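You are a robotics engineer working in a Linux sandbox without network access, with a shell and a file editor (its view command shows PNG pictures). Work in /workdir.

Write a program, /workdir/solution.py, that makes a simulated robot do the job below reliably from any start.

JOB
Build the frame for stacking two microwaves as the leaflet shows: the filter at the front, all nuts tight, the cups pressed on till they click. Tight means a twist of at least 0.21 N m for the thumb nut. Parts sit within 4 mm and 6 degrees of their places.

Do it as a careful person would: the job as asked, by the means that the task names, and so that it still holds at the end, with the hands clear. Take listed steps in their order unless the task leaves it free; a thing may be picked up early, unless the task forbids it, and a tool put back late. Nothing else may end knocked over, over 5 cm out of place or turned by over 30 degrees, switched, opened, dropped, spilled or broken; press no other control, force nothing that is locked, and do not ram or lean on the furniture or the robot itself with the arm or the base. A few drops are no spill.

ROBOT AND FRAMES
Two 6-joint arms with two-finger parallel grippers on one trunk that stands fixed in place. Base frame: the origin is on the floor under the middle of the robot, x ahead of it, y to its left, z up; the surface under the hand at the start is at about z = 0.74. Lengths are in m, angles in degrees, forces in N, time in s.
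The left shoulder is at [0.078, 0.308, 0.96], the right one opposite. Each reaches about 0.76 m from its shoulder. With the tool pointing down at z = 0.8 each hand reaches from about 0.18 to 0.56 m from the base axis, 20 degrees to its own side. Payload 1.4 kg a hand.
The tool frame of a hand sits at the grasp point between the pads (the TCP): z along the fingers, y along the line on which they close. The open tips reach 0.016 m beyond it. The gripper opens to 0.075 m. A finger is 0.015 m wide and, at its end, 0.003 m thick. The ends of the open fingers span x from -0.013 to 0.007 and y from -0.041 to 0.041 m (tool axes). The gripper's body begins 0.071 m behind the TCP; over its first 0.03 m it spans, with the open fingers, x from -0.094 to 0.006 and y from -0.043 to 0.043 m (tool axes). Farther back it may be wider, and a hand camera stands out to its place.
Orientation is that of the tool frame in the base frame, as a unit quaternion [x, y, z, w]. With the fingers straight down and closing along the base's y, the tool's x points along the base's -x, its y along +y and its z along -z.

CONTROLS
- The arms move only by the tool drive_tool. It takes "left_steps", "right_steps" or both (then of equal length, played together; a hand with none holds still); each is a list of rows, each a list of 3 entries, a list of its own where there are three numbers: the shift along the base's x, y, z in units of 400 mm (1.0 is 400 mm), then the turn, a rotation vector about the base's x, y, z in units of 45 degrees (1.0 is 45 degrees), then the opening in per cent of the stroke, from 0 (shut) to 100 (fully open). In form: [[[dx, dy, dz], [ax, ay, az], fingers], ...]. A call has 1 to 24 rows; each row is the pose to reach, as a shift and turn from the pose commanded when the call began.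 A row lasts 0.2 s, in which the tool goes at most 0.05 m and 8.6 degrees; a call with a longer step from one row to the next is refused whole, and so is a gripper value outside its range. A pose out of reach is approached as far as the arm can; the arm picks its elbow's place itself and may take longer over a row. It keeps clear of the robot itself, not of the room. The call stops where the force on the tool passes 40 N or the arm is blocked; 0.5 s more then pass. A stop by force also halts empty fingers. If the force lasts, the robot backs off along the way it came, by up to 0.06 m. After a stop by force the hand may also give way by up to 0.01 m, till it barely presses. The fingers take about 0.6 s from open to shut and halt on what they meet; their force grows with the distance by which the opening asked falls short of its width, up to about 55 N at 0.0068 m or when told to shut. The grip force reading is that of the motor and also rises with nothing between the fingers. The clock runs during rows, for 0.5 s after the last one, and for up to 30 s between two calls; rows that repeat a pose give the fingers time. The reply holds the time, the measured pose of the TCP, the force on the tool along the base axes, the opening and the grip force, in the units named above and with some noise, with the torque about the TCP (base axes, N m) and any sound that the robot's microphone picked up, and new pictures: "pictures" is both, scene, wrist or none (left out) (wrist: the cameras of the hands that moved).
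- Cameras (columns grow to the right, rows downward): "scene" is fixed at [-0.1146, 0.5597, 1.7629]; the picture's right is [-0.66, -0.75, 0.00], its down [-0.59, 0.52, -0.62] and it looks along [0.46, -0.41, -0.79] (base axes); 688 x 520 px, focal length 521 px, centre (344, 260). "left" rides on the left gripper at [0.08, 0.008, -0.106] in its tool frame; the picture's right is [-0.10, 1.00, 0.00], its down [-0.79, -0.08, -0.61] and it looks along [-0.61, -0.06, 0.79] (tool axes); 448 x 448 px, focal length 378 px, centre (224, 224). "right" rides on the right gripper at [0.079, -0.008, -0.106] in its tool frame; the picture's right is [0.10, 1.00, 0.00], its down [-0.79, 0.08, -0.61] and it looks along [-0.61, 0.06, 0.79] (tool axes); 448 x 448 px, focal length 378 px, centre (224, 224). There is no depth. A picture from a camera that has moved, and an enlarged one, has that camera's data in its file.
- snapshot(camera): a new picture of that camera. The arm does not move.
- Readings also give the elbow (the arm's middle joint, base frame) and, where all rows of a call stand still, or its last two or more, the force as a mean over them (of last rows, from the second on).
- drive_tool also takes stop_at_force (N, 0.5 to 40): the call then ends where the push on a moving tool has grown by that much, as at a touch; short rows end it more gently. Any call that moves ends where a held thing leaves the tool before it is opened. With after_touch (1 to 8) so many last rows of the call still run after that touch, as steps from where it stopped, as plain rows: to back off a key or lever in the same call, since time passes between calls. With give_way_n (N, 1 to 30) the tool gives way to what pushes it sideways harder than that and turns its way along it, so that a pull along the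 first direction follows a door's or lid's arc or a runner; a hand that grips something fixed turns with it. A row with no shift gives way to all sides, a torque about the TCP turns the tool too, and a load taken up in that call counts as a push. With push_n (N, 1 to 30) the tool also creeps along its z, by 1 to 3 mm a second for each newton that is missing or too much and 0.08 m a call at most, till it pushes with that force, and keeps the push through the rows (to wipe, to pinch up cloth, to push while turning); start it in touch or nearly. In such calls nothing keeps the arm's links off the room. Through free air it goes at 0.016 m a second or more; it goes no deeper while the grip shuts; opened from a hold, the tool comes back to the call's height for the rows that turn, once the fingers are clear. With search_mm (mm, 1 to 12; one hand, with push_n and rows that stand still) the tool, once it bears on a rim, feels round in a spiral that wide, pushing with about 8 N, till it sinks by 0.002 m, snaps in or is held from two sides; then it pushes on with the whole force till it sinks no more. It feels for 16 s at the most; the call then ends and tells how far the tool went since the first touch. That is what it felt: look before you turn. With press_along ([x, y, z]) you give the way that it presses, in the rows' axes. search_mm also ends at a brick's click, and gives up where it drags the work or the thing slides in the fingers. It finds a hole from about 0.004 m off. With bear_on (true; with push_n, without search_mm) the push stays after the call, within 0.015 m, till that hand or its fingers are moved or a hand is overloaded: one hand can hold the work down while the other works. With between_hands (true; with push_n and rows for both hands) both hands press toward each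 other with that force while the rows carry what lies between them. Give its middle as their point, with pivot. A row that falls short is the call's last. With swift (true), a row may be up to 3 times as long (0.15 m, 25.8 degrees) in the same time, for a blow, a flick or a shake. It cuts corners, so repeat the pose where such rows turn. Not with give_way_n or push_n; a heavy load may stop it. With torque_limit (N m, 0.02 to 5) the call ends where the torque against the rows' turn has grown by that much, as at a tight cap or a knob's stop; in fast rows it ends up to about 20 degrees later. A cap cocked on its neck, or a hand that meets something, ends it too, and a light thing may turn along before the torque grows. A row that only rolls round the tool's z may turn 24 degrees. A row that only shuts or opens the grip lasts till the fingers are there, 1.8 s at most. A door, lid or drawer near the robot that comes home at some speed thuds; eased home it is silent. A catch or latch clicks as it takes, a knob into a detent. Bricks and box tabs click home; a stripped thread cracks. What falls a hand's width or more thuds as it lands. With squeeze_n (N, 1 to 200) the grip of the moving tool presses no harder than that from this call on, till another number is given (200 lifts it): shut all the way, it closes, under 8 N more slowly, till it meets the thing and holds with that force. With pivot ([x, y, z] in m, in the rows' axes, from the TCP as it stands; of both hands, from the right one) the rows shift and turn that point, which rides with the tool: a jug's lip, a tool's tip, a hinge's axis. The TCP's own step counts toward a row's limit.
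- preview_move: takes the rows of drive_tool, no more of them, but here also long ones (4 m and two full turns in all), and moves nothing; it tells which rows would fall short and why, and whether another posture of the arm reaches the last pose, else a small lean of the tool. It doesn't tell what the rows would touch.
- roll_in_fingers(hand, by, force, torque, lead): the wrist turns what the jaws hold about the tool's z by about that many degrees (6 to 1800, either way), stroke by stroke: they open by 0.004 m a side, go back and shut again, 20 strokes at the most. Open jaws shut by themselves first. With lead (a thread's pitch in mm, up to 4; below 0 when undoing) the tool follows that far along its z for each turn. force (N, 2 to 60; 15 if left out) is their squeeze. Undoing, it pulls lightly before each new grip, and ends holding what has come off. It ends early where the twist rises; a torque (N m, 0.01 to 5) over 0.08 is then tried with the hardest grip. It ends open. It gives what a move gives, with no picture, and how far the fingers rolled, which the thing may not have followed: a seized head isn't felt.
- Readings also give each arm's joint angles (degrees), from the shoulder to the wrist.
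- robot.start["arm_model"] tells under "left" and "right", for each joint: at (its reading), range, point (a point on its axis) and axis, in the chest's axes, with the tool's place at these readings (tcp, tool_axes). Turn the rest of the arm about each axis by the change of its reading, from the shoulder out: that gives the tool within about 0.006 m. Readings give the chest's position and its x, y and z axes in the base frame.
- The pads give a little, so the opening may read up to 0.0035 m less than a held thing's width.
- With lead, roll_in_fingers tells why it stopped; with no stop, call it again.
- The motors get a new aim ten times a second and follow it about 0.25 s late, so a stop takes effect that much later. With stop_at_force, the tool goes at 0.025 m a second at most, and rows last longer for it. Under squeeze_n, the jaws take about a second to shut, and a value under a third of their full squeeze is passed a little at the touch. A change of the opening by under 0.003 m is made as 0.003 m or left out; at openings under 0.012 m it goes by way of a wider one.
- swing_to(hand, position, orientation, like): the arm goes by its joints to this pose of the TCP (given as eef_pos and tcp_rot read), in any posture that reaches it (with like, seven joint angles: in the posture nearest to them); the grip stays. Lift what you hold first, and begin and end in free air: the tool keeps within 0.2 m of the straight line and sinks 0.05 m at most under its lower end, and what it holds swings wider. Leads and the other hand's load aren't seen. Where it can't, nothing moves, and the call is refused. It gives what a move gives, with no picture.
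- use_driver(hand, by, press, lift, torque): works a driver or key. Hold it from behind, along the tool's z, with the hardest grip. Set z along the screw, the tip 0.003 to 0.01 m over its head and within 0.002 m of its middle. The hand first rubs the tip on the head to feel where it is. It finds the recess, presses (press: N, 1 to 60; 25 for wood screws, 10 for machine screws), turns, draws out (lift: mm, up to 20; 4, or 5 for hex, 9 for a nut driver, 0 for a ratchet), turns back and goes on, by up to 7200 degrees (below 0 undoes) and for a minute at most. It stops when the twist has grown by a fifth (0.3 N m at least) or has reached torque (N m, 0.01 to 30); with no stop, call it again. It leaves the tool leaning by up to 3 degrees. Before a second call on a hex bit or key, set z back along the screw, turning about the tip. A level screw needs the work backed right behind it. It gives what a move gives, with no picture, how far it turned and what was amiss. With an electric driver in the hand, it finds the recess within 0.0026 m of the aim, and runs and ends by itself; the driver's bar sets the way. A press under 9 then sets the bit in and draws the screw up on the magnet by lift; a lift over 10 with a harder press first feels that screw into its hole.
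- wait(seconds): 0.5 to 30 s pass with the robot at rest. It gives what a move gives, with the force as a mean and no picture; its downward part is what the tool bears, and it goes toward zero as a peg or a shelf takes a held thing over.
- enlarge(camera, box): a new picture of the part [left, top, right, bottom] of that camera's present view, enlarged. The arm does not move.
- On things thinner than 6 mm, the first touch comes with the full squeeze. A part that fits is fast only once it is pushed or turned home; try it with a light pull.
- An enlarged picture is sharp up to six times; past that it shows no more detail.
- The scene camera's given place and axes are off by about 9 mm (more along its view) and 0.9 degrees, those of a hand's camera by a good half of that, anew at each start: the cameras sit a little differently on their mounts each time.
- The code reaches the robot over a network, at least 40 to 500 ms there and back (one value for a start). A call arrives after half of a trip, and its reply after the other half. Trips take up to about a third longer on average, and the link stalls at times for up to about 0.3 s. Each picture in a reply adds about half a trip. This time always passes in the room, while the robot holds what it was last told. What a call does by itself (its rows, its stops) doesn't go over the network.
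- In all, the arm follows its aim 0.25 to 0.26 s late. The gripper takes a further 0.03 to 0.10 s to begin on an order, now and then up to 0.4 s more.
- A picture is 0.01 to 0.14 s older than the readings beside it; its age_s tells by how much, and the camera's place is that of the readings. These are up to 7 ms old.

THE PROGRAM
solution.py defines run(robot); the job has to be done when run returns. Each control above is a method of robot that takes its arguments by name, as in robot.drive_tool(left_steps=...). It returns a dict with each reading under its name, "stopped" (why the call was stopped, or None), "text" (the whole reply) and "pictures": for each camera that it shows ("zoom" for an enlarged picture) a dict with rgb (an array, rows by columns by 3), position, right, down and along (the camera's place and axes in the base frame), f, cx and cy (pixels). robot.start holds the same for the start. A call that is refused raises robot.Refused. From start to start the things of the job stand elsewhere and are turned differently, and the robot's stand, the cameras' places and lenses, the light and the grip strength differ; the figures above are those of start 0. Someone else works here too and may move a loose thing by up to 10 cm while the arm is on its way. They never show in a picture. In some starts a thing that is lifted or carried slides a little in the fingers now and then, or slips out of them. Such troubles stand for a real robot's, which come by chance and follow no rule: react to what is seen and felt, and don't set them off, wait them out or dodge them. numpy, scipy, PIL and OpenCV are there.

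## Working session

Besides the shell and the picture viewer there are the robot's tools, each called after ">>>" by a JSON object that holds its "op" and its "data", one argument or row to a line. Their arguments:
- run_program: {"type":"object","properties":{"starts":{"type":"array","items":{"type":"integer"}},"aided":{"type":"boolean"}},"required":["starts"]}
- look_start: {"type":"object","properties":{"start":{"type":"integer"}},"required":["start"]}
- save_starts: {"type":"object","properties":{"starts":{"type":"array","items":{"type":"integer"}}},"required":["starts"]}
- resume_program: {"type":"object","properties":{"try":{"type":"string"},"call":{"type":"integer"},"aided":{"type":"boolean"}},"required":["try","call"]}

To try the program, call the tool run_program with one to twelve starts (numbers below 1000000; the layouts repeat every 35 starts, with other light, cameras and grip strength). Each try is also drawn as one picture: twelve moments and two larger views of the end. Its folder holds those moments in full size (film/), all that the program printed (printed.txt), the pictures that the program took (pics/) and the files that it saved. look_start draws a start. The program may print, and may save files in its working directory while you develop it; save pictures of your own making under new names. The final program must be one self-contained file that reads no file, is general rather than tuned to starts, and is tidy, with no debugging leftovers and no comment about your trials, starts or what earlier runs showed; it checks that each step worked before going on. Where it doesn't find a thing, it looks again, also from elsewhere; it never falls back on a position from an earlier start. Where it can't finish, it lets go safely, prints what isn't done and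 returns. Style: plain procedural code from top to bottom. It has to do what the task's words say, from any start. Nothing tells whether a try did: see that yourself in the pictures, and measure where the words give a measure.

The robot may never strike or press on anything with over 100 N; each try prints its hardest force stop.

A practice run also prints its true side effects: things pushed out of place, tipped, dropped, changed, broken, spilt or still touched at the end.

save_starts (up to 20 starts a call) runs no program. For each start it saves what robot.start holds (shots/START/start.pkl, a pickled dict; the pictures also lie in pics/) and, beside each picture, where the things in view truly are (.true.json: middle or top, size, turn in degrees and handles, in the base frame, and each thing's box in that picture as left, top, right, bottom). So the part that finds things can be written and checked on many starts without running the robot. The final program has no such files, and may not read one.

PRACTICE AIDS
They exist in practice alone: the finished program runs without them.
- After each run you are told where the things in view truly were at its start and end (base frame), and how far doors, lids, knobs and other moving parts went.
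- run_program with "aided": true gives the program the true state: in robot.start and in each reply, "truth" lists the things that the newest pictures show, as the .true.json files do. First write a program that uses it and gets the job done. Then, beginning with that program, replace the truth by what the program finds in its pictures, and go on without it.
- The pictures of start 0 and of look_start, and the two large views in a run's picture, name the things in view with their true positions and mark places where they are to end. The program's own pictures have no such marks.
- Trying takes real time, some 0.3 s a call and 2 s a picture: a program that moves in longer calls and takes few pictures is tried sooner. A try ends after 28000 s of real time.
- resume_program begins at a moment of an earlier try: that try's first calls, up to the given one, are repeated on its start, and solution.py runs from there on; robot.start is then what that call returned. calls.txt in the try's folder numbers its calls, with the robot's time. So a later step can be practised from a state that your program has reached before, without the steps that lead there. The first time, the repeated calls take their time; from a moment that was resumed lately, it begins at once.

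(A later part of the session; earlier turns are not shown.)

View /workdir/m.png

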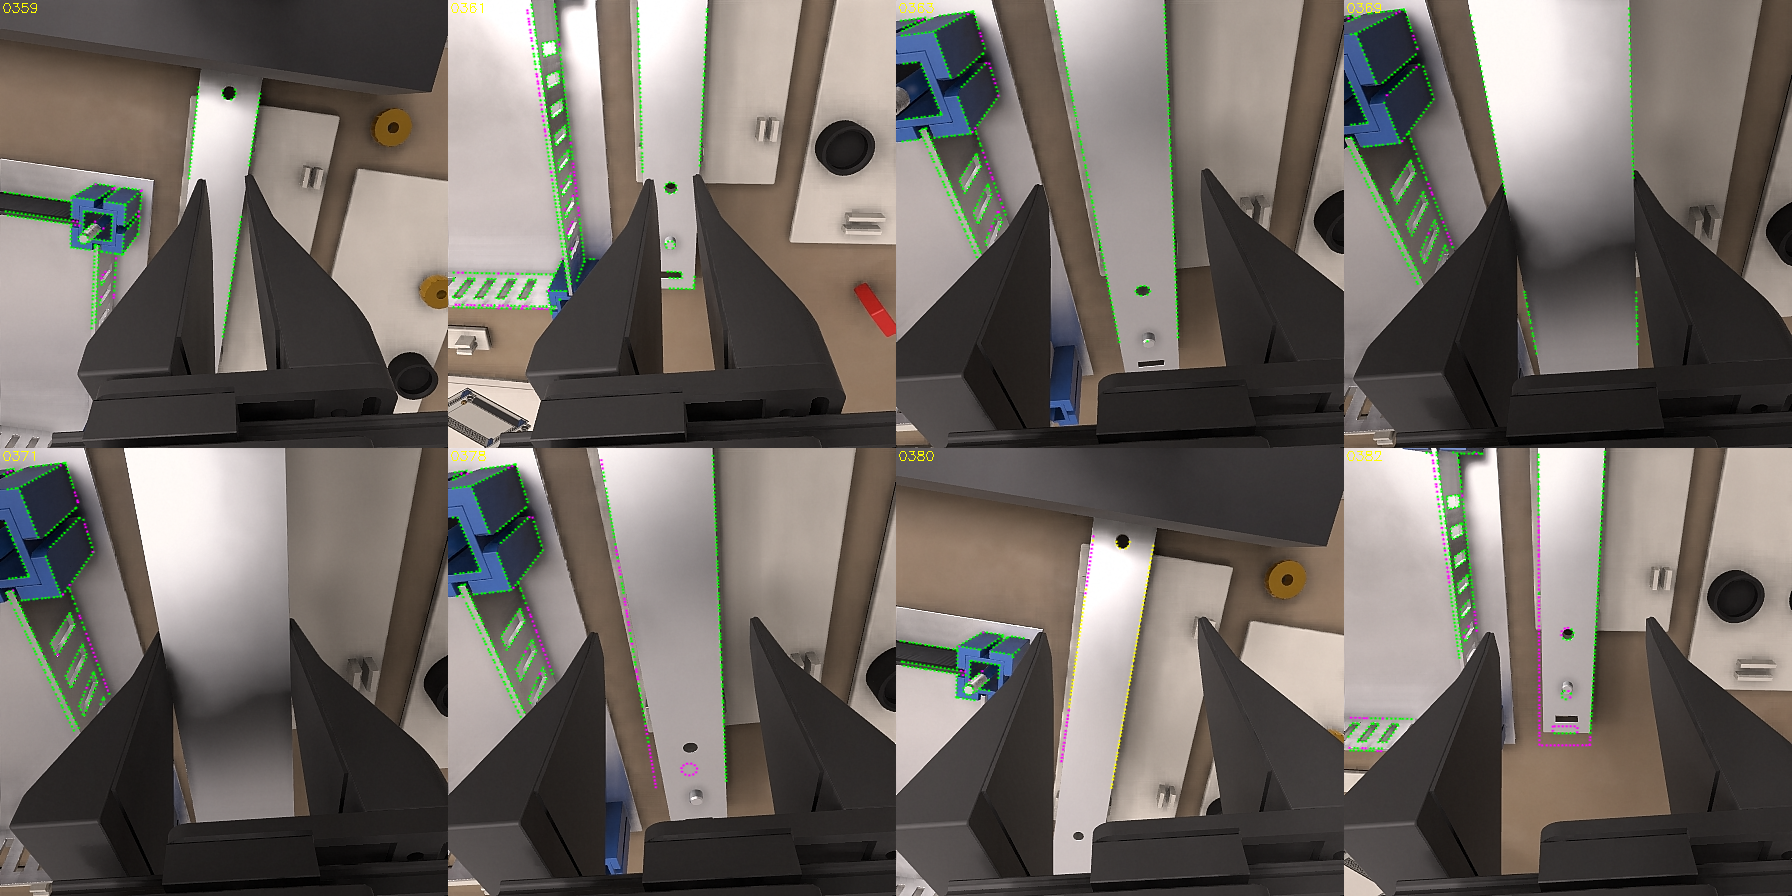

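```bash
cd /workdir; wc -l src/*; cat src/50_motion.py
```

```text
   160 src/10_geometry.py
   189 src/20_shapes.py
   190 src/30_filter.py
   261 src/40_vision.py
   185 src/45_discover.py
   316 src/50_motion.py
   136 src/60_survey.py
   129 src/70_grasps.py
   265 src/80_handling.py
   314 src/85_fitting.py
    90 src/87_nuts.py
    17 src/88_cups.py
   142 src/90_job.py
  2394 total
# ---------------------------------------------------------------- moving the arms

FRICTION = np.array([0.3, 0.6, 0.5, 0.35, 0.35, 0.3])  # by how much each joint trails its command
STIFFNESS = np.array([80, 80, 80, 10, 10, 10]) * DEG
LEVER = np.array([0.5, 0.5, 0.4, 0.28, 0.22, 0.15]) * DEG
OWN_BODY = bundle(ROBOT_SOLIDS)
UP = np.array([0, 0, 1.0])
SOUNDS = []
MISSED = {}  # kind: where a part was when it fell, or where it was looked for in vain


class Setback(Exception):
    """A step did not work out."""


def lost(name, how):
    """Gives up a part that is not where it should be; the setback to raise."""
    kind = BODY[name]['kind']
    MISSED[kind] = where(name)
    if BODY[name]['parent'] in SIDE:
        ARM[BODY[name]['parent']]['held'] = None
    forget(name)
    return Setback('a %s %s' % (kind, how))


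def call(robot, control, **arguments):
    try:
        reply = getattr(robot, control)(**arguments)
    except robot.Refused as refusal:
        raise Setback('%s was refused: %s' % (control, refusal))
    if 'left_eef_pos' in reply:
        take_readings(reply)
    SOUNDS.extend(line for line in reply['text'].splitlines() if line.startswith('heard'))
    dbg_call(control, arguments, reply)  #dbg
    return reply


def send(robot, hand, poses, hold=0, pictures='none', **options):
    """Plays commanded tool poses, with the hand's present grip."""
    arm, poses = ARM[hand], list(poses) + [poses[-1]] * hold
    for first in range(0, len(poses), 24):
        before, some = arm['command'], poses[first:first + 24]
        options[hand + '_steps'] = [[((pose[:3, 3] - before[:3, 3]) / 0.4).tolist(),
                                     (untwist(pose @ inverse(before))[3:] / (45 * DEG)).tolist(), arm['grip']] for pose in some]
        reply = call(robot, 'drive_tool', pictures=pictures, **options)
        arm['command'] = some[-1]
        if reply['stopped'] or 'out of reach' in reply['text']:
            arm.update(command=arm['read'], synced=False)
            break
    if arm['held'] and (arm['opening'] < 1.2 * MM or 'left the tool' in (reply['stopped'] or '')):
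        raise lost(arm['held'], 'slipped out of the fingers')
    return reply


def snapshot(robot, hand):
    """A picture by a hand's camera, with fresh readings, taken at rest."""
    return make_view(send(robot, hand, [ARM[hand]['command']], pictures='wrist')['pictures'][hand], hand + ' camera')


def synchronise(robot, hand):
    """Makes the commanded pose known again after a stop; the tool must be in free air."""
    arm = ARM[hand]
    if not arm['synced']:
        arm['synced'] = True
        call(robot, 'swing_to', hand=hand, position=arm['command'][:3, 3].tolist(),
             orientation=Rotation.from_matrix(arm['command'][:3, :3]).as_quat().tolist())


def solve(hand, tool):
    """True joint angles for a tool pose in the room, or None."""
    return arm_joints(hand, inverse(BODY[hand + ' base']['pose']) @ tool)


def as_read(hand, q):
    read = q
    for _ in range(4):
        read = q - joint_errors(hand, read)
    return read


def joint_room(hand, q):
    """Degrees left to the nearest joint limit."""
    if q is None:
        return -99.0
    q = q - ARM[hand]['terms'][:6]
    return min((q - USABLE_LOW).min(), (HIGH - q).min())


def fixtures(hand, ignore=(), floor=0.04):
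    """The solids that a hand must keep clear of; the floor stands for all that may lie on the table unseen."""
    solids = [placed(TABLE_SOLID, shift(z=floor)), placed(LEAFLET_SOLID, where('plate'))] + ROBOT_SOLIDS
    for name in things():
        if name not in ignore and BODY[name]['parent'] != hand:
            solids += body_solids(name)
    return solids


def obstacles(hand):
    return bundle(fixtures(hand) + arm_solids(OTHER[hand]))


def tool_balls(opening, load=None):
    """Balls that fill the gripper, and the load (kind, pose in the tool frame) if there is one."""
    finger = FINGER_BALLS + (0, opening / 2, 0, 0)
    racks = [(x, s * (opening / 2 + 0.015), -0.066, 0.012) for x in (-0.085, -0.05, -0.012) for s in (1, -1)]
    balls = [finger, finger * (1, -1, 1, 1), racks, TOOL_BALLS]
    if load:
        own = SHAPE[load[0]]['balls']
        balls.append(np.c_[moved(load[1], own[:, :3]), own[:, 3]])
    return np.vstack(balls)


def load_of(hand):
    held = ARM[hand]['held']
    return held and (BODY[held]['kind'], BODY[held]['pose'])


def gap(scene, centres, radii):
    planes, starts = scene
    depths = np.maximum.reduceat(planes[:, :3] @ centres.T + planes[:, 3:], starts, axis=0)
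    return (depths.min(axis=0) - radii).min()


def clearance(hand, q, scene, balls):
    """The room round an arm, or what is left of the margin that its controller keeps from the robot's body."""
    frames = true_frames(hand, q)
    parts = [(frames[6], balls), (frames[2], LINK_BALLS[2]), (frames[3], LINK_BALLS[3])]
    room = gap(scene, np.vstack([moved(frame, own[:, :3]) for frame, own in parts]),
               np.concatenate([own[:, 3] for _, own in parts]))
    if frames[6, 0, 3] > 0.38 or room < 0:
        return room
    read = arm_frames(hand, q - joint_errors(hand, q))[6]
    return min(room, gap(OWN_BODY, moved(read, balls[:, :3]), balls[:, 3]) - ARM[hand]['margin'])


def travel(a, b):
    """Roughly how far some part of the arm goes between two postures, in metres."""
    return np.linalg.norm((b - a) * LEVER)


def plan(hand, goal, margin=0.025):
    """Postures by way of which the arm gets to the goal with room to spare, or None."""
    scene, balls = obstacles(hand), tool_balls(max(ARM[hand]['opening'], ARM[hand]['grip'] * 0.75 * MM), load_of(hand))
    start = true_joints(hand)
    ends = [(q, clearance(hand, q, scene, balls) - MM) for q in (start, goal)]

    def free(a, b):
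        for share in RANDOM.permutation(np.linspace(0, 1, int(travel(a, b) / 0.015) + 2)):
            q = a + (b - a) * share
            if clearance(hand, q, scene, balls) < min([margin] + [room + 0.1 * travel(q, end) for end, room in ends]):
                return False
        return True

    if free(start, goal):
        return [goal]
    for scatter in (6, 12, 20, 35):
        ways = []
        for _ in range(60):
            offset = (RANDOM.normal(size=6) * (0.5, 0.7, 0.7, 1, 0.5, 0.5) - (0, 0.7, 0.3, 0, 0, 0)) * scatter
            shares = RANDOM.uniform(0, 1, 1) if RANDOM.random() < 0.4 else RANDOM.uniform(0, 0.2, 2) * (1, -1) + (0, 1)
            ways.append([start] + [np.clip(start + (goal - start) * share + offset, USABLE_LOW + 5, HIGH - 5)
                                   for share in shares] + [goal])
        for way in sorted(ways, key=lambda way: sum(map(travel, way[:-1], way[1:]))):
            if all(map(free, way[:-1], way[1:])):
                return way[1:]
    return None


def rows_to(hand, before, after, pace):
    """Commanded poses from one commanded posture to another, at a share of the top speed."""
    count = 1
    while True:
        poses = [arm_frames(hand, before + (after - before) * i / count)[6] for i in range(count + 1)]
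        worst = max(max(np.linalg.norm(a[:3, 3] - b[:3, 3]) / 0.048, angle_between(a, b) / 8.3)
                    for a, b in zip(poses[:-1], poses[1:])) / pace
        if worst <= 1:
            return poses[1:]
        count = int(math.ceil(count * worst))


def sag(hand, q):
    """What has to be added to the joints' commands to bear the load."""
    return (weight_torques(hand, q) - weight_torques(hand, q, weight_of(hand))) / STIFFNESS


def bearing(hand, point, force):
    """What has to be added to the joints' commands for a point of the tool to bear on something with a force."""
    frames = true_frames(hand, true_joints(hand))
    return np.r_[force, np.cross(moved(frames[6], point), force)] @ joint_twists(hand, frames) / STIFFNESS


def commands(hand, postures, pace, extras=None):
    """Commanded poses that lead the arm through true postures, ahead of it by what its joints trail and by some extras."""
    arm = ARM[hand]
    postures = [as_read(hand, q) for q in [solve(hand, where(hand))] + postures]
    before, poses = arm_joints(hand, arm['command']), []
    ahead, turned = before - postures[0] - sag(hand, postures[0]), postures[0]
    for q, extra in zip(postures[1:], extras or [0.0] * len(postures)):
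        moving = np.abs(q - turned) * LEVER > 0.15 * MM
        ahead = np.where(moving, np.sign(q - turned) * FRICTION, ahead)
        turned = np.where(moving, q, turned)
        after = np.clip(q + ahead + sag(hand, q) + extra, LOW, HIGH)
        poses += rows_to(hand, before, after, pace)
        before = after
    return poses


def go(robot, hand, q):
    way, load = plan(hand, q), load_of(hand)
    if way:
        synchronise(robot, hand)
        reply = send(robot, hand, commands(hand, way, 0.4 if load and load[0] not in COLOUR else 1.0), 1)
        if reply['stopped']:
            raise Setback('the %s arm was stopped on its way' % hand)
    return bool(way)


def line(start, goal, step):
    """Poses along the straight way to a goal."""
    count = int(max(np.linalg.norm(goal[:3, 3] - start[:3, 3]), angle_between(start, goal) * 0.004) / step) + 1
    return [between(start, goal, (i + 1) / count) for i in range(count)]


def postures_for(hand, tools):
    postures = [solve(hand, tool) for tool in tools]
    if min(joint_room(hand, q) for q in postures) < -2:
        raise Setback('a pose is out of reach')
    return postures


def glide(robot, hand, goal, step=0.02, hold=1):
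    return send(robot, hand, commands(hand, postures_for(hand, line(where(hand), goal, step)), 1.0), hold)


def miss(hand, goal, points):
    """How far some points of the tool are from where the goal has them."""
    return moved(where(hand), points) - moved(goal, points)


def nudge(robot, hand, steps, hold=1, **options):
    """Moves the command by some shifts, each counted from where it is now."""
    return send(robot, hand, [shift(*step) @ ARM[hand]['command'] for step in steps], hold, **options)


def sink(robot, hand, depth):
    """Lowers the command slowly."""
    nudge(robot, hand, [(0, 0, -step) for step in np.linspace(0, depth, 6)[1:]])


def come_in(robot, hand, command, back=UP):
    """Goes to a command by way of a short retreat, so that the joints' friction always acts alike."""
    way = [shift(*back * away * MM) @ command for away in (15, 15, 11, 7, 4, 2, 0)]
    send(robot, hand, line(ARM[hand]['command'], way[0], 0.01) + way[1:], 1)


def hover(robot, hand, goal, points, near, tries=4, back=UP):
    """Brings some points of the tool to their goals, correcting the command by what the readings show."""
    centre = moved(goal, np.mean(points, axis=0))
    for attempt in range(tries):
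        off = miss(hand, goal, points)
        dbg_hover(hand, goal, off)  #dbg
        if np.linalg.norm(off * (1, 1, 0.3), axis=1).max() < near * (1 + attempt / 5) and angle_between(where(hand), goal) < 1.5:
            return True
        error = untwist(shift(*-centre) @ where(hand) @ inverse(goal) @ shift(*centre))
        gain = 0.9 if np.abs(off).max() > 5 * MM else np.array([0.65, 0.65, 0.45, 0.5, 0.5, 0.5])
        come_in(robot, hand, shift(*centre) @ twist(-gain * error) @ shift(*-centre) @ ARM[hand]['command'], back)
    return False


def press(robot, hand, point, force, pace=0.3):
    """Sets the joints' commands off their readings so that a point of the tool bears on something with a force."""
    arm = ARM[hand]
    before = arm_joints(hand, arm['command'])
    after = np.clip(arm_joints(hand, arm['read']) + bearing(hand, point, force) + sag(hand, arm['q']), LOW, HIGH)
    return send(robot, hand, rows_to(hand, before, after, min(pace, travel(before, after) * 8 + 0.01)), 1)


def relax(robot, hand):
    """Takes the push out of an arm that touches something."""
    press(robot, hand, (0, 0, 0), np.zeros(3))


def want_opening(hand, opening):
    """Sets the opening that the next rows ask for."""
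    ARM[hand]['grip'] = float(np.clip(opening / 0.075 * 100, 0, 100))


def set_grip(robot, hand, opening, hold=0, **options):
    want_opening(hand, opening)
    return send(robot, hand, [ARM[hand]['command']], hold, **options)


def viewing_pose(hand, target, distance, attitude):
    """The tool pose with this attitude that shows the target above the fingers in the picture."""
    ray = np.array([0, -0.2, 1]) / math.hypot(0.2, 1)
    offset = moved(attitude @ BODY[hand + ' camera']['pose'], ray * distance)
    return shift(*(np.array(target) - offset)) @ attitude


def look(robot, hand, target, distance, yaw, tilt, side=0.0, name=None):
    """A picture of a point, from the reachable place with a clear view that is most like the one asked for."""
    scene, balls = obstacles(hand), tool_balls(ARM[hand]['opening'], load_of(hand))
    screens = ROBOT_SOLIDS + arm_solids(OTHER[hand]) + [
        planes for other in things() if other not in (name, ARM[hand]['held']) for planes in body_solids(other)]
    changes = block(range(-120, 121, 15), range(-48, 49, 8), (0, -0.15, 0.15, 0.3, 0.6, 1.0))
    for more_yaw, more_tilt, farther in changes[np.argsort(np.sum((changes / (30, 12, 0.15)) ** 2, axis=1))]:
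        tool = viewing_pose(hand, target, distance * (1 + farther), pointing(yaw + more_yaw, tilt + more_tilt, side))
        q = solve(hand, tool)
        if joint_room(hand, q) < 4 or clearance(hand, q, scene, balls) < 0.025:
            continue
        eye = (tool @ BODY[hand + ' camera']['pose'])[:3, 3]
        if not hidden(eye, np.array([target], float), screens, 0.025)[0] and go(robot, hand, q):
            return snapshot(robot, hand)
    return None
```

```bash
cd /workdir; cat src/80_handling.py src/85_fitting.py
```

```text
# ---------------------------------------------------------------- picking up and putting down

def built():
    return [name for name in things() if BODY[name]['parent'] == 'plate']


def follow_plate(view):
    """Notices when the plate, with all that is on it, is not quite where it is expected."""
    best = match(view, 'plate', riders=built())
    for push in (spread(3, 3, 0.5, 0.05, 0.05, 0.5), spread(15, 15, 0.5, 0.05, 0.05, 3)):
        if not best or best['support'] > 0.72:
            return
        loosen('plate', push)
        fit = match(view, 'plate', riders=built())
        dbg_log('FOLLOW %.2f' % best['support'], fit and '%.2f n %d' % (fit['support'], fit['count']), fit and fmt(untwist(inverse(inverse(where(view['camera'])) @ where('plate')) @ fit['pose'])))  #dbg
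        if fit and fit['support'] > max(0.72, best['support'] + 0.15) and fit['count'] > 80:
            blur = np.linalg.inv(np.eye(6) + fit['information'] @ spread(0.7, 0.7, 0.7, 0.15, 0.15, 0.15))
            return fuse('plate', view['camera'], fit['pose'], blur @ fit['information'], blur @ fit['pull'])
        loosen('plate', -push)


def register(view):
    """Ties a picture to the plate and to what is built on it."""
    follow_plate(view)
    sight(view, 'plate', support=0.7)
    for name in built():
        sight(view, name, support=0.65)


def nearest(kind, point, reach=math.inf):
    """The loose part of a kind that is nearest to a point, those on the same side first; or None."""
    distances = {name: np.linalg.norm((where(name)[:3, 3] - point) * (1, 2, 0)) for name in loose(kind)}
    return min((name for name in distances if distances[name] < reach), key=distances.get, default=None)


def inspect(view, name):
    """Fits a loose part anew from a close view; gives the name that it then has."""
    kind, pose = BODY[name]['kind'], where(name)
    if kind not in COLOUR or pose[2, 3] > TABLE + 0.045:
        register(view)
        if track(view, name, [spread(0.1, 0.1, 0.1, 0.1, 0.1, 0.1), spread(3, 3, 3, 3, 1, 1)]) is False:
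            raise lost(name, 'is not where it was')
        return name
    share, seen = colour_share(view, name, pose)
    if seen < 0.75 and (share > 0.6 or seen < 0.1):
        register(view)
        sight(view, name)
        return name
    forget(name)
    register(view)
    review(view)
    name = nearest(kind, pose[:3, 3], 0.06)
    if not name:
        MISSED[kind] = pose
        raise Setback('a %s is not where it was' % kind)
    return name


def look_near(robot, point, distance, more_yaw, name=None):
    """A picture of a point by the hand on its side, or None."""
    hand = 'left' if point[1] > 0 else 'right'
    park(robot, OTHER[hand])
    return look_from_shoulder(robot, hand, point, distance, name, more_yaw)


def ends_of(name):
    """The points of a long part that go into or over something, in the room."""
    return moved(where(name), np.array(FIT[BODY[name]['kind']][0]) * MM * (1, 1, 0))


def look_over(robot, name):
    """Measures both ends of a loose long part, from aslant; True if it is there."""
    pose, found = where(name), []
    lengthwise = BODY[name]['kind'] in PANELS and abs(pose[0, 0]) > 0.7
    for point, s in zip(ends_of(name), (1, -1)):
        view = look_near(robot, point * 0.7 + pose[:3, 3] * 0.3, 0.3, 55 * s * lengthwise, name)
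        if view:
            register(view)
            found.append(sight(view, name))
    return any(found) and False not in found


def move(robot, hand, tool):
    """Goes to a tool pose through free air, with the other hand out of the way if need be."""
    q = solve(hand, tool)
    if q is None or not go(robot, hand, q):
        park(robot, OTHER[hand])
        if q is None or not go(robot, hand, q):
            raise Setback('the %s hand finds no way' % hand)


def withdraw(robot, hand, height):
    """Lifts the tool straight up as far as it can, up to a height."""
    for share in (1, 0.85, 0.7, 0.5, 0.3):
        goal = shift(z=height * share) @ where(hand)
        if joint_room(hand, solve(hand, goal)) > -1:
            return glide(robot, hand, goal, 0.012)


def in_tool_axes(inside, cov):
    """A held part's covariance in its own axes from one in the tool's axes, about the point between the fingertips."""
    carry = adjoint(inverse(inside) @ shift(z=0.008))
    return carry @ cov @ carry.T


def aim_at(robot, name, place, hands, relay):
    """Brings a hand before a part, and looks at it till the choice of a grasp holds; gives its name and that choice."""
    kind, hand = BODY[name]['kind'], None
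    for attempt in range(6):
        choice = None
        for ends, able in [(goal_choices, hands)] * (not relay) + [(relay_choices, SIDE)] * (kind in COLOUR):
            for some in ([hand] if hand in able else []), [other for other in able if other != hand]:
                choice = choice or some and choose_grasp(name, some, ends(name, place))
        if choice:
            hand, before = choice[0], standoff(choice[1])
            off = max(np.abs(miss(hand, before, (0, 0, 0))).max() / 0.01, angle_between(where(hand), before) / 6)
            if attempt and off < 1 + attempt:
                return name, choice
            park(robot, OTHER[hand])
            want_opening(hand, choice[4])
            move(robot, hand, before)
            name = inspect(snapshot(robot, hand), name)
        elif attempt < 2:
            view = look_near(robot, where(name)[:3, 3], 0.22, 40 - 80 * attempt, name)
            name = inspect(view, name) if view else name
        else:
            break
    raise Setback('a %s is out of reach' % kind)


def draw_out(robot, hand):
    """Draws a panel out of its stand toward the side that it leans to, righting it a little, so that the stand stays behind."""
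    lean, grasp = where(ARM[hand]['held'])[:3, 2] * (1, 1, 0), shift(*where(hand)[:3, 3])
    scene, balls = bundle(fixtures(hand, floor=0.0)), tool_balls(ARM[hand]['opening'], load_of(hand))
    for share in (1, 0.8, 0.6, 0.4, 0.2, 0):
        step = np.r_[0.035 * UP + 0.095 * share * lean, 0.35 * share * np.cross(lean, UP)]
        goal = grasp @ twist(step) @ inverse(grasp) @ where(hand)
        if joint_room(hand, solve(hand, goal)) > 0 and clearance(hand, solve(hand, goal), scene, balls) > 4 * MM:
            break
    dbg_log('draw out', share, lean)  #dbg
    glide(robot, hand, goal, 0.006)


def pick(robot, name, place, hands, relay=False):
    """Takes up a part with a grasp that serves its place, or else a relay; gives the hand that holds it."""
    name, (hand, tool, inside, width, opening) = aim_at(robot, name, place, hands, relay)
    kind, arm = BODY[name]['kind'], ARM[hand]
    want_opening(hand, opening)
    glide(robot, hand, between(tool, standoff(tool), 0.8), 0.01)
    glide(robot, hand, shift(z=0.002) @ tool @ shift(z=-0.015), 0.008, 0)
    glide(robot, hand, tool, 0.006)
    hover(robot, hand, tool, [(0, 0, FINGERTIP)], 1.7 * MM, 2, -tool[:3, 2])
    if np.abs(miss(hand, tool, (0, 0, FINGERTIP))).max() > 7 * MM:
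        arm['margin'] += 1.5 * MM * (not arm['synced'])
        glide(robot, hand, standoff(tool), 0.01)
        raise Setback('the fingers do not get round a %s' % kind)
    set_grip(robot, hand, 0, 2, squeeze_n=SQUEEZE[kind])
    dbg_log('closed', name, '%.1f of %.1f' % (ARM[hand]['opening'] / MM, width / MM), ARM[hand]['squeeze'], fmt(untwist(inverse(tool) @ where(hand))))  #dbg
    if not max(0.72 * width - 1.5 * MM, 1.2 * MM) < arm['opening'] < width + 5 * MM:
        set_grip(robot, hand, opening, 1)
        glide(robot, hand, standoff(tool), 0.01)
        raise lost(name, 'is not between the fingers')
    inside = twist(untwist(inverse(where(hand)) @ tool) * (1, 0, 1, 0, 1, 0)) @ inside
    unsure = spread(1.5, 1, 1.2, 3, 3, 5) if kind in COLOUR else spread(3, 0.5, 3, 1, 2, 0.5)
    put_body(name, kind, hand, inside, in_tool_axes(inside, unsure))
    arm.update(held=name, taken=where(hand))
    if kind in PANELS:
        draw_out(robot, hand)
    withdraw(robot, hand, RISE[kind] - 0.035 if kind in PANELS else max(0.06, RISE[kind]))
    dbg_log('lifted', (ARM[hand]['read'] - ARM[hand]['command'])[:3, 3] / MM, miss(hand, shift(z=max(0.06, RISE[kind])) @ tool, (0, 0, 0)) / MM, ARM[hand]['force'])  #dbg
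    measure_held(robot, hand)
    return hand


def edge_on(view, name, fit):
    """What is left of a panel's fit when it is seen from above: only the plane through the eye and its top edge."""
    top, along = np.array([0, 0, 0.024]), np.array([1.0, 0, 0])
    ray = (inverse(fit['pose'])[:3, 3] - top) * (0, 1, 1)
    across = np.cross(along, ray)
    free = np.array([[*along, 0, 0, 0], [*ray, 0, 0, 0], [*np.cross(top, along), *along], [*np.cross(top, across), *across]])
    blur = np.linalg.inv(np.eye(6) + fit['information'] @ free.T @ free * 10)
    return dict(fit, information=blur @ fit['information'], pull=blur @ fit['pull'], surprise=0.0)


def track(view, name, shifts, support=0.5):
    """Measures a body that may have shifted by one of some covariances, the least first; as sight does otherwise."""
    fits = []
    for rank, cov in enumerate(shifts):
        loosen(name, cov)
        fit = match(view, name)
        loosen(name, -cov)
        if fit and BODY[name]['kind'] in PANELS and view['camera'].split()[0] == BODY[name]['parent']:
            fit = edge_on(view, name, fit)
        if fit and fit['surprise'] < 5:
            fits.append((fit['support'] - 0.002 * fit['surprise'] ** 2 - 0.05 * rank, rank, fit))
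        if not fit or fits and max(fits)[0] > 0.9 - 0.05 * rank:
            break
    if not fits:
        dbg_sight(view, name, fit, False)  #dbg
        return fit and False
    _, rank, fit = max(fits)
    dbg_sight(view, name, dict(fit, note='rank %d' % rank), fit['support'] > support)  #dbg
    if fit['support'] > support:
        loosen(name, shifts[rank])
        fuse(name, view['camera'], fit['pose'], fit['information'], fit['pull'])
    return bool(fit['support'] > support)


def measure_held(robot, hand, view=None):
    """Makes sure that the hand still has its part, and measures it in a picture, by default the hand's own."""
    name = ARM[hand]['held']
    kind = BODY[name]['kind']
    view = view or snapshot(robot, hand)
    if ARM[hand]['opening'] < 1.2 * MM:
        raise lost(name, 'slipped out of the fingers')
    register(view)
    scale = np.array([1, 0.3, 1, 1, 3, 1] if kind in COLOUR else [1, 0.1, 1, 0.2, 0.7, 0.05])
    shifts = [in_tool_axes(BODY[name]['pose'], spread(*scale * mm)) for mm in (0.2, 2, 6)]
    if track(view, name, shifts, 0.3 if kind == 'cup' else 0.5) is False and kind in COLOUR:
        raise Setback('the %s in the hand cannot be made out' % kind)


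def release(robot, hand, parent):
    """Lets go of a part that is borne by something else, and draws back; gives its name."""
    arm = ARM[hand]
    name = arm['held']
    attach(name, parent)
    arm['held'] = None
    relax(robot, hand)
    set_grip(robot, hand, arm['opening'] + 0.012, 1)
    loosen(name, spread(1.5, 1.5, 3, 2, 2, 3) if BODY[name]['kind'] in COLOUR else spread(1.5, 1, 5, 2, 0.7, 0.3))
    withdraw(robot, hand, 0.06)
    return name


def reachable_end(hand, choices):
    """Of some (cost, pose) for the held part, the best one, in the plate's frame; or None."""
    name = ARM[hand]['held']
    scene = bundle(fixtures(hand, floor=0.0))
    end = best_pose(hand, choices, inverse(BODY[name]['pose']), ARM[hand]['opening'] + 0.006, scene,
                    RISE[BODY[name]['kind']], slack=1.0)[1]
    return None if end is None else inverse(where('plate')) @ end


def tool_for(hand, end, height):
    """The tool pose that holds the part at a height over an end given in the plate's frame."""
    return shift(z=height) @ where('plate') @ end @ inverse(BODY[ARM[hand]['held']]['pose'])


def set_down(robot, hand, place):
    """Puts the held part on a free spot of the plate if it is small and there is one, else back where it was taken."""
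    name = ARM[hand]['held']
    kind = BODY[name]['kind']
    end = reachable_end(hand, relay_choices(name, place)) if kind in COLOUR else None
    if end is None:
        end = inverse(where('plate')) @ ARM[hand]['taken'] @ BODY[name]['pose']
    move(robot, hand, tool_for(hand, end, RISE[kind]))
    register(snapshot(robot, hand))
    glide(robot, hand, tool_for(hand, end, 0.015), 0.008)
    hover(robot, hand, tool_for(hand, end, 0.012), [(0, 0, 0)], (3 if kind in COLOUR else 1) * MM, 3)
    sink(robot, hand, 0.013 + miss(hand, tool_for(hand, end, 0.008), (0, 0, 0))[2])
    name = release(robot, hand, None)
    inspect(snapshot(robot, hand), name)


# ---------------------------------------------------------------- fitting a part to its place

# For each kind: the points that must meet their counterparts, how deep they go in, and how near they must be.
FIT = {
    'pillar': ([(0, 0, -25)], 8, 0.8), 'rail': ([(-130, 0, -5), (130, 0, -5)], 30, 1.0),
    'short vent': ([(-115, 0, -24), (115, 0, -24)], 50, 1.1), 'long vent': ([(-215, 0, -24), (215, 0, -24)], 50, 1.1),
    'filter': ([(-215, 0, -24), (215, 0, -24)], 50, 1.1),
    'nut': ([(0, 0, -7)], 12.5, 0.6), 'cup': ([(0, 0, -9)], 6, 0.7), 'stop': ([(0, 0, -24.5)], 9, 0.6),
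}
SPIRAL = np.linspace(0.1, 1, 21)
SHUT_TIP = np.array([-MM, 0, FINGERTIP])


def on_plate(name):
    return inverse(where('plate')) @ where(name)


def twin_of(name, place):
    """The one of a place's equivalent poses that a part is nearest to."""
    own = on_plate(name)
    return min((place @ twin for twin in TWINS[BODY[name]['kind']]), key=lambda pose: angle_between(pose, own))


def key_points(name, place):
    """A part's key points in its own frame, whichever way round it goes to its place."""
    return moved(inverse(twin_of(name, place)) @ place, np.array(FIT[BODY[name]['kind']][0]) * MM)


def offsets(name, place):
    """How far a part's key points are from their places, in the plate's axes."""
    points = key_points(name, place)
    return moved(on_plate(name), points) - moved(twin_of(name, place), points)


def is_seated(name, place):
    askew = 15 if BODY[name]['kind'] == 'nut' else 5.5
    return np.abs(offsets(name, place)).max() < 3.5 * MM and angle_between(on_plate(name), twin_of(name, place)) < askew


def rub(robot, hand, middle, point, radius, force):
    """Feels round a tool pose in a spiral and back to it, while a point of the tool bears down with a force."""
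    tools = [shift(radius * t * math.cos(18 * t), radius * t * math.sin(18 * t)) @ middle for t in SPIRAL] + [middle]
    forces = [(-0.4 * math.sin(18 * t), 0.4 * math.cos(18 * t), -1) for t in SPIRAL] + [-UP]
    extras = [bearing(hand, point, force * np.array(way)) for way in forces]
    send(robot, hand, commands(hand, postures_for(hand, tools), 1.0, extras), 1)


def as_built(kind, place):
    """A place, but for a panel moved to where the grooves of its two pillars really are."""
    if kind not in PANELS:
        return place
    grooves = []
    for end in moved(place, np.array(FIT[kind][0]) * MM):
        stud = shift(*np.sign(end[:2]) * (0.13, 0.23), 0.028)
        pillar = min((name for name in things() if BODY[name]['kind'] == 'pillar'),
                     key=lambda name: np.linalg.norm((on_plate(name) - stud)[:3, 3]))
        grooves.append(moved(inverse(place) @ on_plate(pillar) @ inverse(twin_of(pillar, stud)), (*end[:2], 0.053)))
    x, y, _ = grooves[1] - grooves[0]
    return place @ shift(*np.mean(grooves, axis=0)[:2]) @ turn(2, math.atan2(y, x) / DEG)


def heights(robot, hand, place):
    """How high the held part's key points are over their places; a long part is looked at by the other hand."""
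    name = ARM[hand]['held']
    if BODY[name]['kind'] not in COLOUR:
        measure_held(robot, hand, snapshot(robot, OTHER[hand]))
    dbg_log('at', (offsets(name, place) / MM).round(1).tolist(), ARM[hand]['force'])  #dbg
    return offsets(name, place)[:, 2]


def held_points(hand, place):
    """The held part's key points in the tool's frame."""
    name = ARM[hand]['held']
    return moved(BODY[name]['pose'], key_points(name, place))


def bring_over(robot, hand, place, end):
    """Brings the held part to a little above where it meets its place, and measures it there."""
    depth = FIT[BODY[ARM[hand]['held']]['kind']][1]
    send(robot, hand, commands(hand, postures_for(hand, line(where(hand), tool_for(hand, end, (depth + 20) * MM), 0.01) + [
        tool_for(hand, end, (depth + height) * MM) for height in (17, 14, 11)]), 1.0), 1)
    measure_held(robot, hand)
    heights(robot, hand, place)


def goes_in(robot, hand, place, which):
    """Whether some key points of the held part are well below where they meet their counterparts."""
    depth = FIT[BODY[ARM[hand]['held']]['kind']][1] * MM
    enough = min(4 * MM, depth / 2)
    level = heights(robot, hand, place)[which].max() - depth
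    if -enough - MM / 2 < level < -1.5 * MM:
        sink(robot, hand, 4 * MM)
        level = heights(robot, hand, place)[which].max() - depth
    return level < -enough


def feel_in(robot, hand, place, end):
    """Lets the held part a few millimetres into its place, feeling round for it if need be; True if that worked."""
    name = ARM[hand]['held']
    _, depth, near = FIT[BODY[name]['kind']]
    bring_over(robot, hand, place, end)
    hover(robot, hand, tool_for(hand, end, (depth + 3) * MM), held_points(hand, place), near * MM)
    sink(robot, hand, offsets(name, place)[:, 2].max() + (6 - depth) * MM)
    for radius in (2 * MM, 4 * MM):
        if goes_in(robot, hand, place, slice(None)):
            return True
        rub(robot, hand, tool_for(hand, end, depth * MM), held_points(hand, place).mean(axis=0), radius, 2.5)
    return goes_in(robot, hand, place, slice(None))


def find_groove(robot, hand, place, end, index):
    """Lets one end of a panel into its groove, trying to the side where that is likeliest after each miss; True if it worked."""
    name = ARM[hand]['held']
    _, depth, near = FIT[BODY[name]['kind']]
    sideways = np.linspace(-5, 5, 21) * MM
    odds, across = np.exp(-0.5 * (sideways / (2.2 * MM)) ** 2), place[:3, 1]
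    for _ in range(4):
        trial, point = sideways[np.argmax(odds)], held_points(hand, place)[index]
        hover(robot, hand, tool_for(hand, shift(*trial * across) @ end, (depth + 3) * MM), [point], near * MM)
        above = ARM[hand]['command']
        sink(robot, hand, offsets(name, place)[index, 2] + (6 - depth) * MM)
        if goes_in(robot, hand, place, index):
            return True
        point = key_points(name, place)[index]
        missed = (moved(on_plate(name), point) - moved(end, point)) @ across
        odds *= 1 - 0.9 * np.exp(-0.5 * ((sideways - missed) / (1.5 * MM)) ** 2)
        dbg_log('missed at %.1f, aimed at %.1f' % (missed / MM, trial / MM))  #dbg
        come_in(robot, hand, shift(*where('plate')[:3, :3] @ across * (sideways[np.argmax(odds)] - trial)) @ above)
    return False


def watch(robot, hand, point):
    """Lets the other hand measure a held long part near one of its points, and stay there."""
    name = ARM[hand]['held']
    view = look_from_shoulder(robot, OTHER[hand], moved(where(name), point * (0.8, 0, 0.8)), 0.27, name)
    if view:
        measure_held(robot, hand, view)


def far_end_first(hand, place):
    """The numbers of a held long part's ends, beginning with the one that is farther from the other hand's shoulder."""
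    points = moved(where(hand), held_points(hand, place))
    return np.argsort(-np.linalg.norm(points - (0.06, 0.3 * SIDE[OTHER[hand]], 0.96), axis=1))


def thread_in(robot, hand, place, end):
    """Lets a panel into its grooves aslant, one end after the other, each short of its groove's bottom; True if that worked."""
    name = ARM[hand]['held']
    order = far_end_first(hand, place)
    for index, s in zip(order, (1, -1)):
        watch(robot, hand, key_points(name, place)[index])
        aim = as_built(BODY[name]['kind'], place) @ inverse(place) @ end
        low, high = moved(aim, key_points(name, place)[order])
        span, middle = np.linalg.norm(low - high), shift(*(low + high) / 2)
        toward = (low - high) / span
        slant = twist(np.r_[s * (9 * MM * UP - 2.3 * MM * toward), np.cross(UP, toward) * 18 * MM / span])
        aim = middle @ slant @ inverse(middle) @ aim
        if index == order[0]:
            bring_over(robot, hand, place, aim)
        if not find_groove(robot, hand, place, aim, index):
            return False
    return True


def settle(robot, hand, place, end):
    """Takes a part that has found its way in down to its seat."""
    for radius in (1 * MM, 2 * MM, 3 * MM):
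        if heights(robot, hand, place).max() < 2.5 * MM:
            break
        rub(robot, hand, tool_for(hand, end, 0), held_points(hand, place).mean(axis=0), radius, 2.5)


def check_seat(view, name, place):
    """Measures a part that has been let go; True if it is in its place."""
    register(view)
    found = track(view, name, [spread(0.1, 0.1, 0.1, 0.1, 0.1, 0.1), spread(2, 2, 8, 3, 2, 2)])
    dbg_log('SEATED?', name, found, (offsets(name, place) / MM).round(1).tolist(), angle_between(on_plate(name), twin_of(name, place)))  #dbg
    return found and is_seated(name, place)


def accept(name, place, seated):
    """Counts a part as built in if it is seated, and else as loose."""
    if not seated:
        attach(name, None)
        raise Setback('a %s does not sit in its place' % BODY[name]['kind'])
    assume(name, 'plate', twin_of(name, place), spread(1, 1, 0.3, 1, 0.3, 3))


def fit_small(robot, hand, place, end):
    name = ARM[hand]['held']
    kind = BODY[name]['kind']
    move(robot, hand, tool_for(hand, end, RISE[kind]))
    measure_held(robot, hand)
    if not any(feel_in(robot, hand, place, end) for _ in range(3)):
        withdraw(robot, hand, RISE[kind])
        raise Setback('a %s does not go in' % kind)
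    sink(robot, hand, offsets(name, place)[0, 2] + 3 * MM)
    settle(robot, hand, place, end)
    release(robot, hand, 'plate')
    accept(name, place, check_seat(snapshot(robot, hand), name, place))
    return name


def pressing_pose(hand, name, spot):
    """The tool pose in which the shut fingertips bear best from above on a spot of a part."""
    point = shift(*moved(where(name), spot))
    choices = [(0.0, point @ pointing(yaw, tilt)) for yaw in range(-90, 91, 15) for tilt in range(-20, 56, 5)]
    pose = best_pose(hand, choices, shift(*-SHUT_TIP) @ shift(z=-5 * MM), 0.0, bundle(fixtures(hand, [name], 0.0)), 0.03)[1]
    if pose is None:
        raise Setback('a %s is out of reach' % BODY[name]['kind'])
    return pose @ shift(*-SHUT_TIP)


def touch(robot, hand, name, spot):
    """Sets the shut fingertips down on a spot of a part; gives the tool's pose there."""
    set_grip(robot, hand, 0, squeeze_n=30)
    move(robot, hand, shift(z=0.035) @ pressing_pose(hand, name, spot))
    register(snapshot(robot, hand))
    tool = pressing_pose(hand, name, spot)
    glide(robot, hand, shift(z=0.012) @ tool, 0.006)
    hover(robot, hand, shift(z=0.01) @ tool, [SHUT_TIP], 2 * MM, 3)
    sink(robot, hand, miss(hand, tool, SHUT_TIP)[2] + 4 * MM)
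    return tool


def tamp(robot, name, place):
    """Presses down the higher end of a panel that is stuck aslant in its grooves; True if it is then seated."""
    end = key_points(name, place)[np.argmax(offsets(name, place)[:, 2])]
    spot = end * (0.75, 0, -1)
    hand = 'left' if moved(where(name), spot)[1] > 0 else 'right'
    park(robot, OTHER[hand])
    touch(robot, hand, name, spot)
    for force in (3, 5, 5, 7, 7, 9):
        press(robot, hand, SHUT_TIP, -force * UP)
        if moved(inverse(where('plate')) @ where(hand), SHUT_TIP)[2] < 0.054:
            break
    relax(robot, hand)
    withdraw(robot, hand, 0.06)
    put_body(name, BODY[name]['kind'], 'plate', twin_of(name, place), spread(1.2, 0.7, 1, 0.7, 0.2, 0.2))
    view = look_near(robot, moved(where(name), spot), 0.25, 0, name)
    return view and check_seat(view, name, place)


def fit_long(robot, hand, place, end):
    name = ARM[hand]['held']
    kind = BODY[name]['kind']
    depth = FIT[kind][1] * MM
    move(robot, hand, tool_for(hand, end, RISE[kind]))
    measure_held(robot, hand)
    for index in far_end_first(hand, place)[kind in PANELS:]:
        watch(robot, hand, key_points(name, place)[index])
    if not (thread_in if kind in PANELS else feel_in)(robot, hand, place, end):
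        glide(robot, hand, tool_for(hand, end, RISE[kind]), 0.008)
        raise Setback('a %s does not go in' % kind)
    lean = math.acos(min(1.0, abs(end[2, 2])))
    height = max(0.0, depth - 6 * MM - 1.5 * MM / max(lean, 1e-3))
    glide(robot, hand, tool_for(hand, end, height - 3 * MM), 0.004)
    if not height:
        settle(robot, hand, place, end)
    release(robot, hand, 'plate')
    put_body(name, kind, 'plate', twin_of(name, place), spread(1.2, 0.7, 1, 0.7, 0.2, 0.2))
    for pillar in things():
        if BODY[pillar]['kind'] == 'pillar':
            loosen(pillar, spread(0.4, 0.4, 0, 0, 0, 1))
    seated = check_seat(snapshot(robot, OTHER[hand]), name, place)
    for _ in range(2):
        if not seated and kind in PANELS and (np.abs(offsets(name, place)) < (0.005, 0.005, 0.045)).all():
            seated = tamp(robot, name, place)
    accept(name, place, seated)
    return name


def all_known(kind):
    return sum(BODY[name]['kind'] == kind for name in things()) >= sum(step[0] == kind for step in STEPS)


def find(robot, kind, place):
    """The loose part of a kind that is nearest to a place; looks for those that are missing."""
    point = (where('plate') @ place)[:3, 3]
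    if kind not in COLOUR:
        return find_long(robot, kind, place)
    if kind in MISSED:
        spot = (*MISSED.pop(kind)[:2, 3], TABLE + 0.02)
        for distance, more_yaw in ((0.3, 0), (0.4, 50), (0.4, -50)):
            view = not all_known(kind) and look_near(robot, spot, distance, more_yaw)
            if view:
                register(view)
                review(view)
    for scatter in (0.03, 0.06):
        if not nearest(kind, point, math.inf if all_known(kind) else 0.9):
            for hand in sorted(SIDE, key=lambda hand: -SIDE[hand] * place[1, 3]):
                if any(all_known(kind) or nearest(kind, point, 0.9) for _ in views_of_table(robot, hand, scatter)):
                    break
    name = nearest(kind, point)
    if not name:
        raise Setback('no %s is to be found' % kind)
    return name


def find_long(robot, kind, place):
    usual = where('plate') @ place @ shift(y=-0.1 * np.sign((inverse(place)[:3, 3])[1]))
    name = None if kind in MISSED else nearest(kind, usual[:3, 3], 0.6)
    near = MISSED.pop(kind, usual)
    for attempt in range(3):
        name = name or search_long(robot, kind, near if attempt < 2 else usual, (0.2, 0.15, 40))
        if name and look_over(robot, name):
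            return name
        if name:
            near = where(name)
            forget(name)
        name = None
    raise Setback('no %s is to be found' % kind)
```

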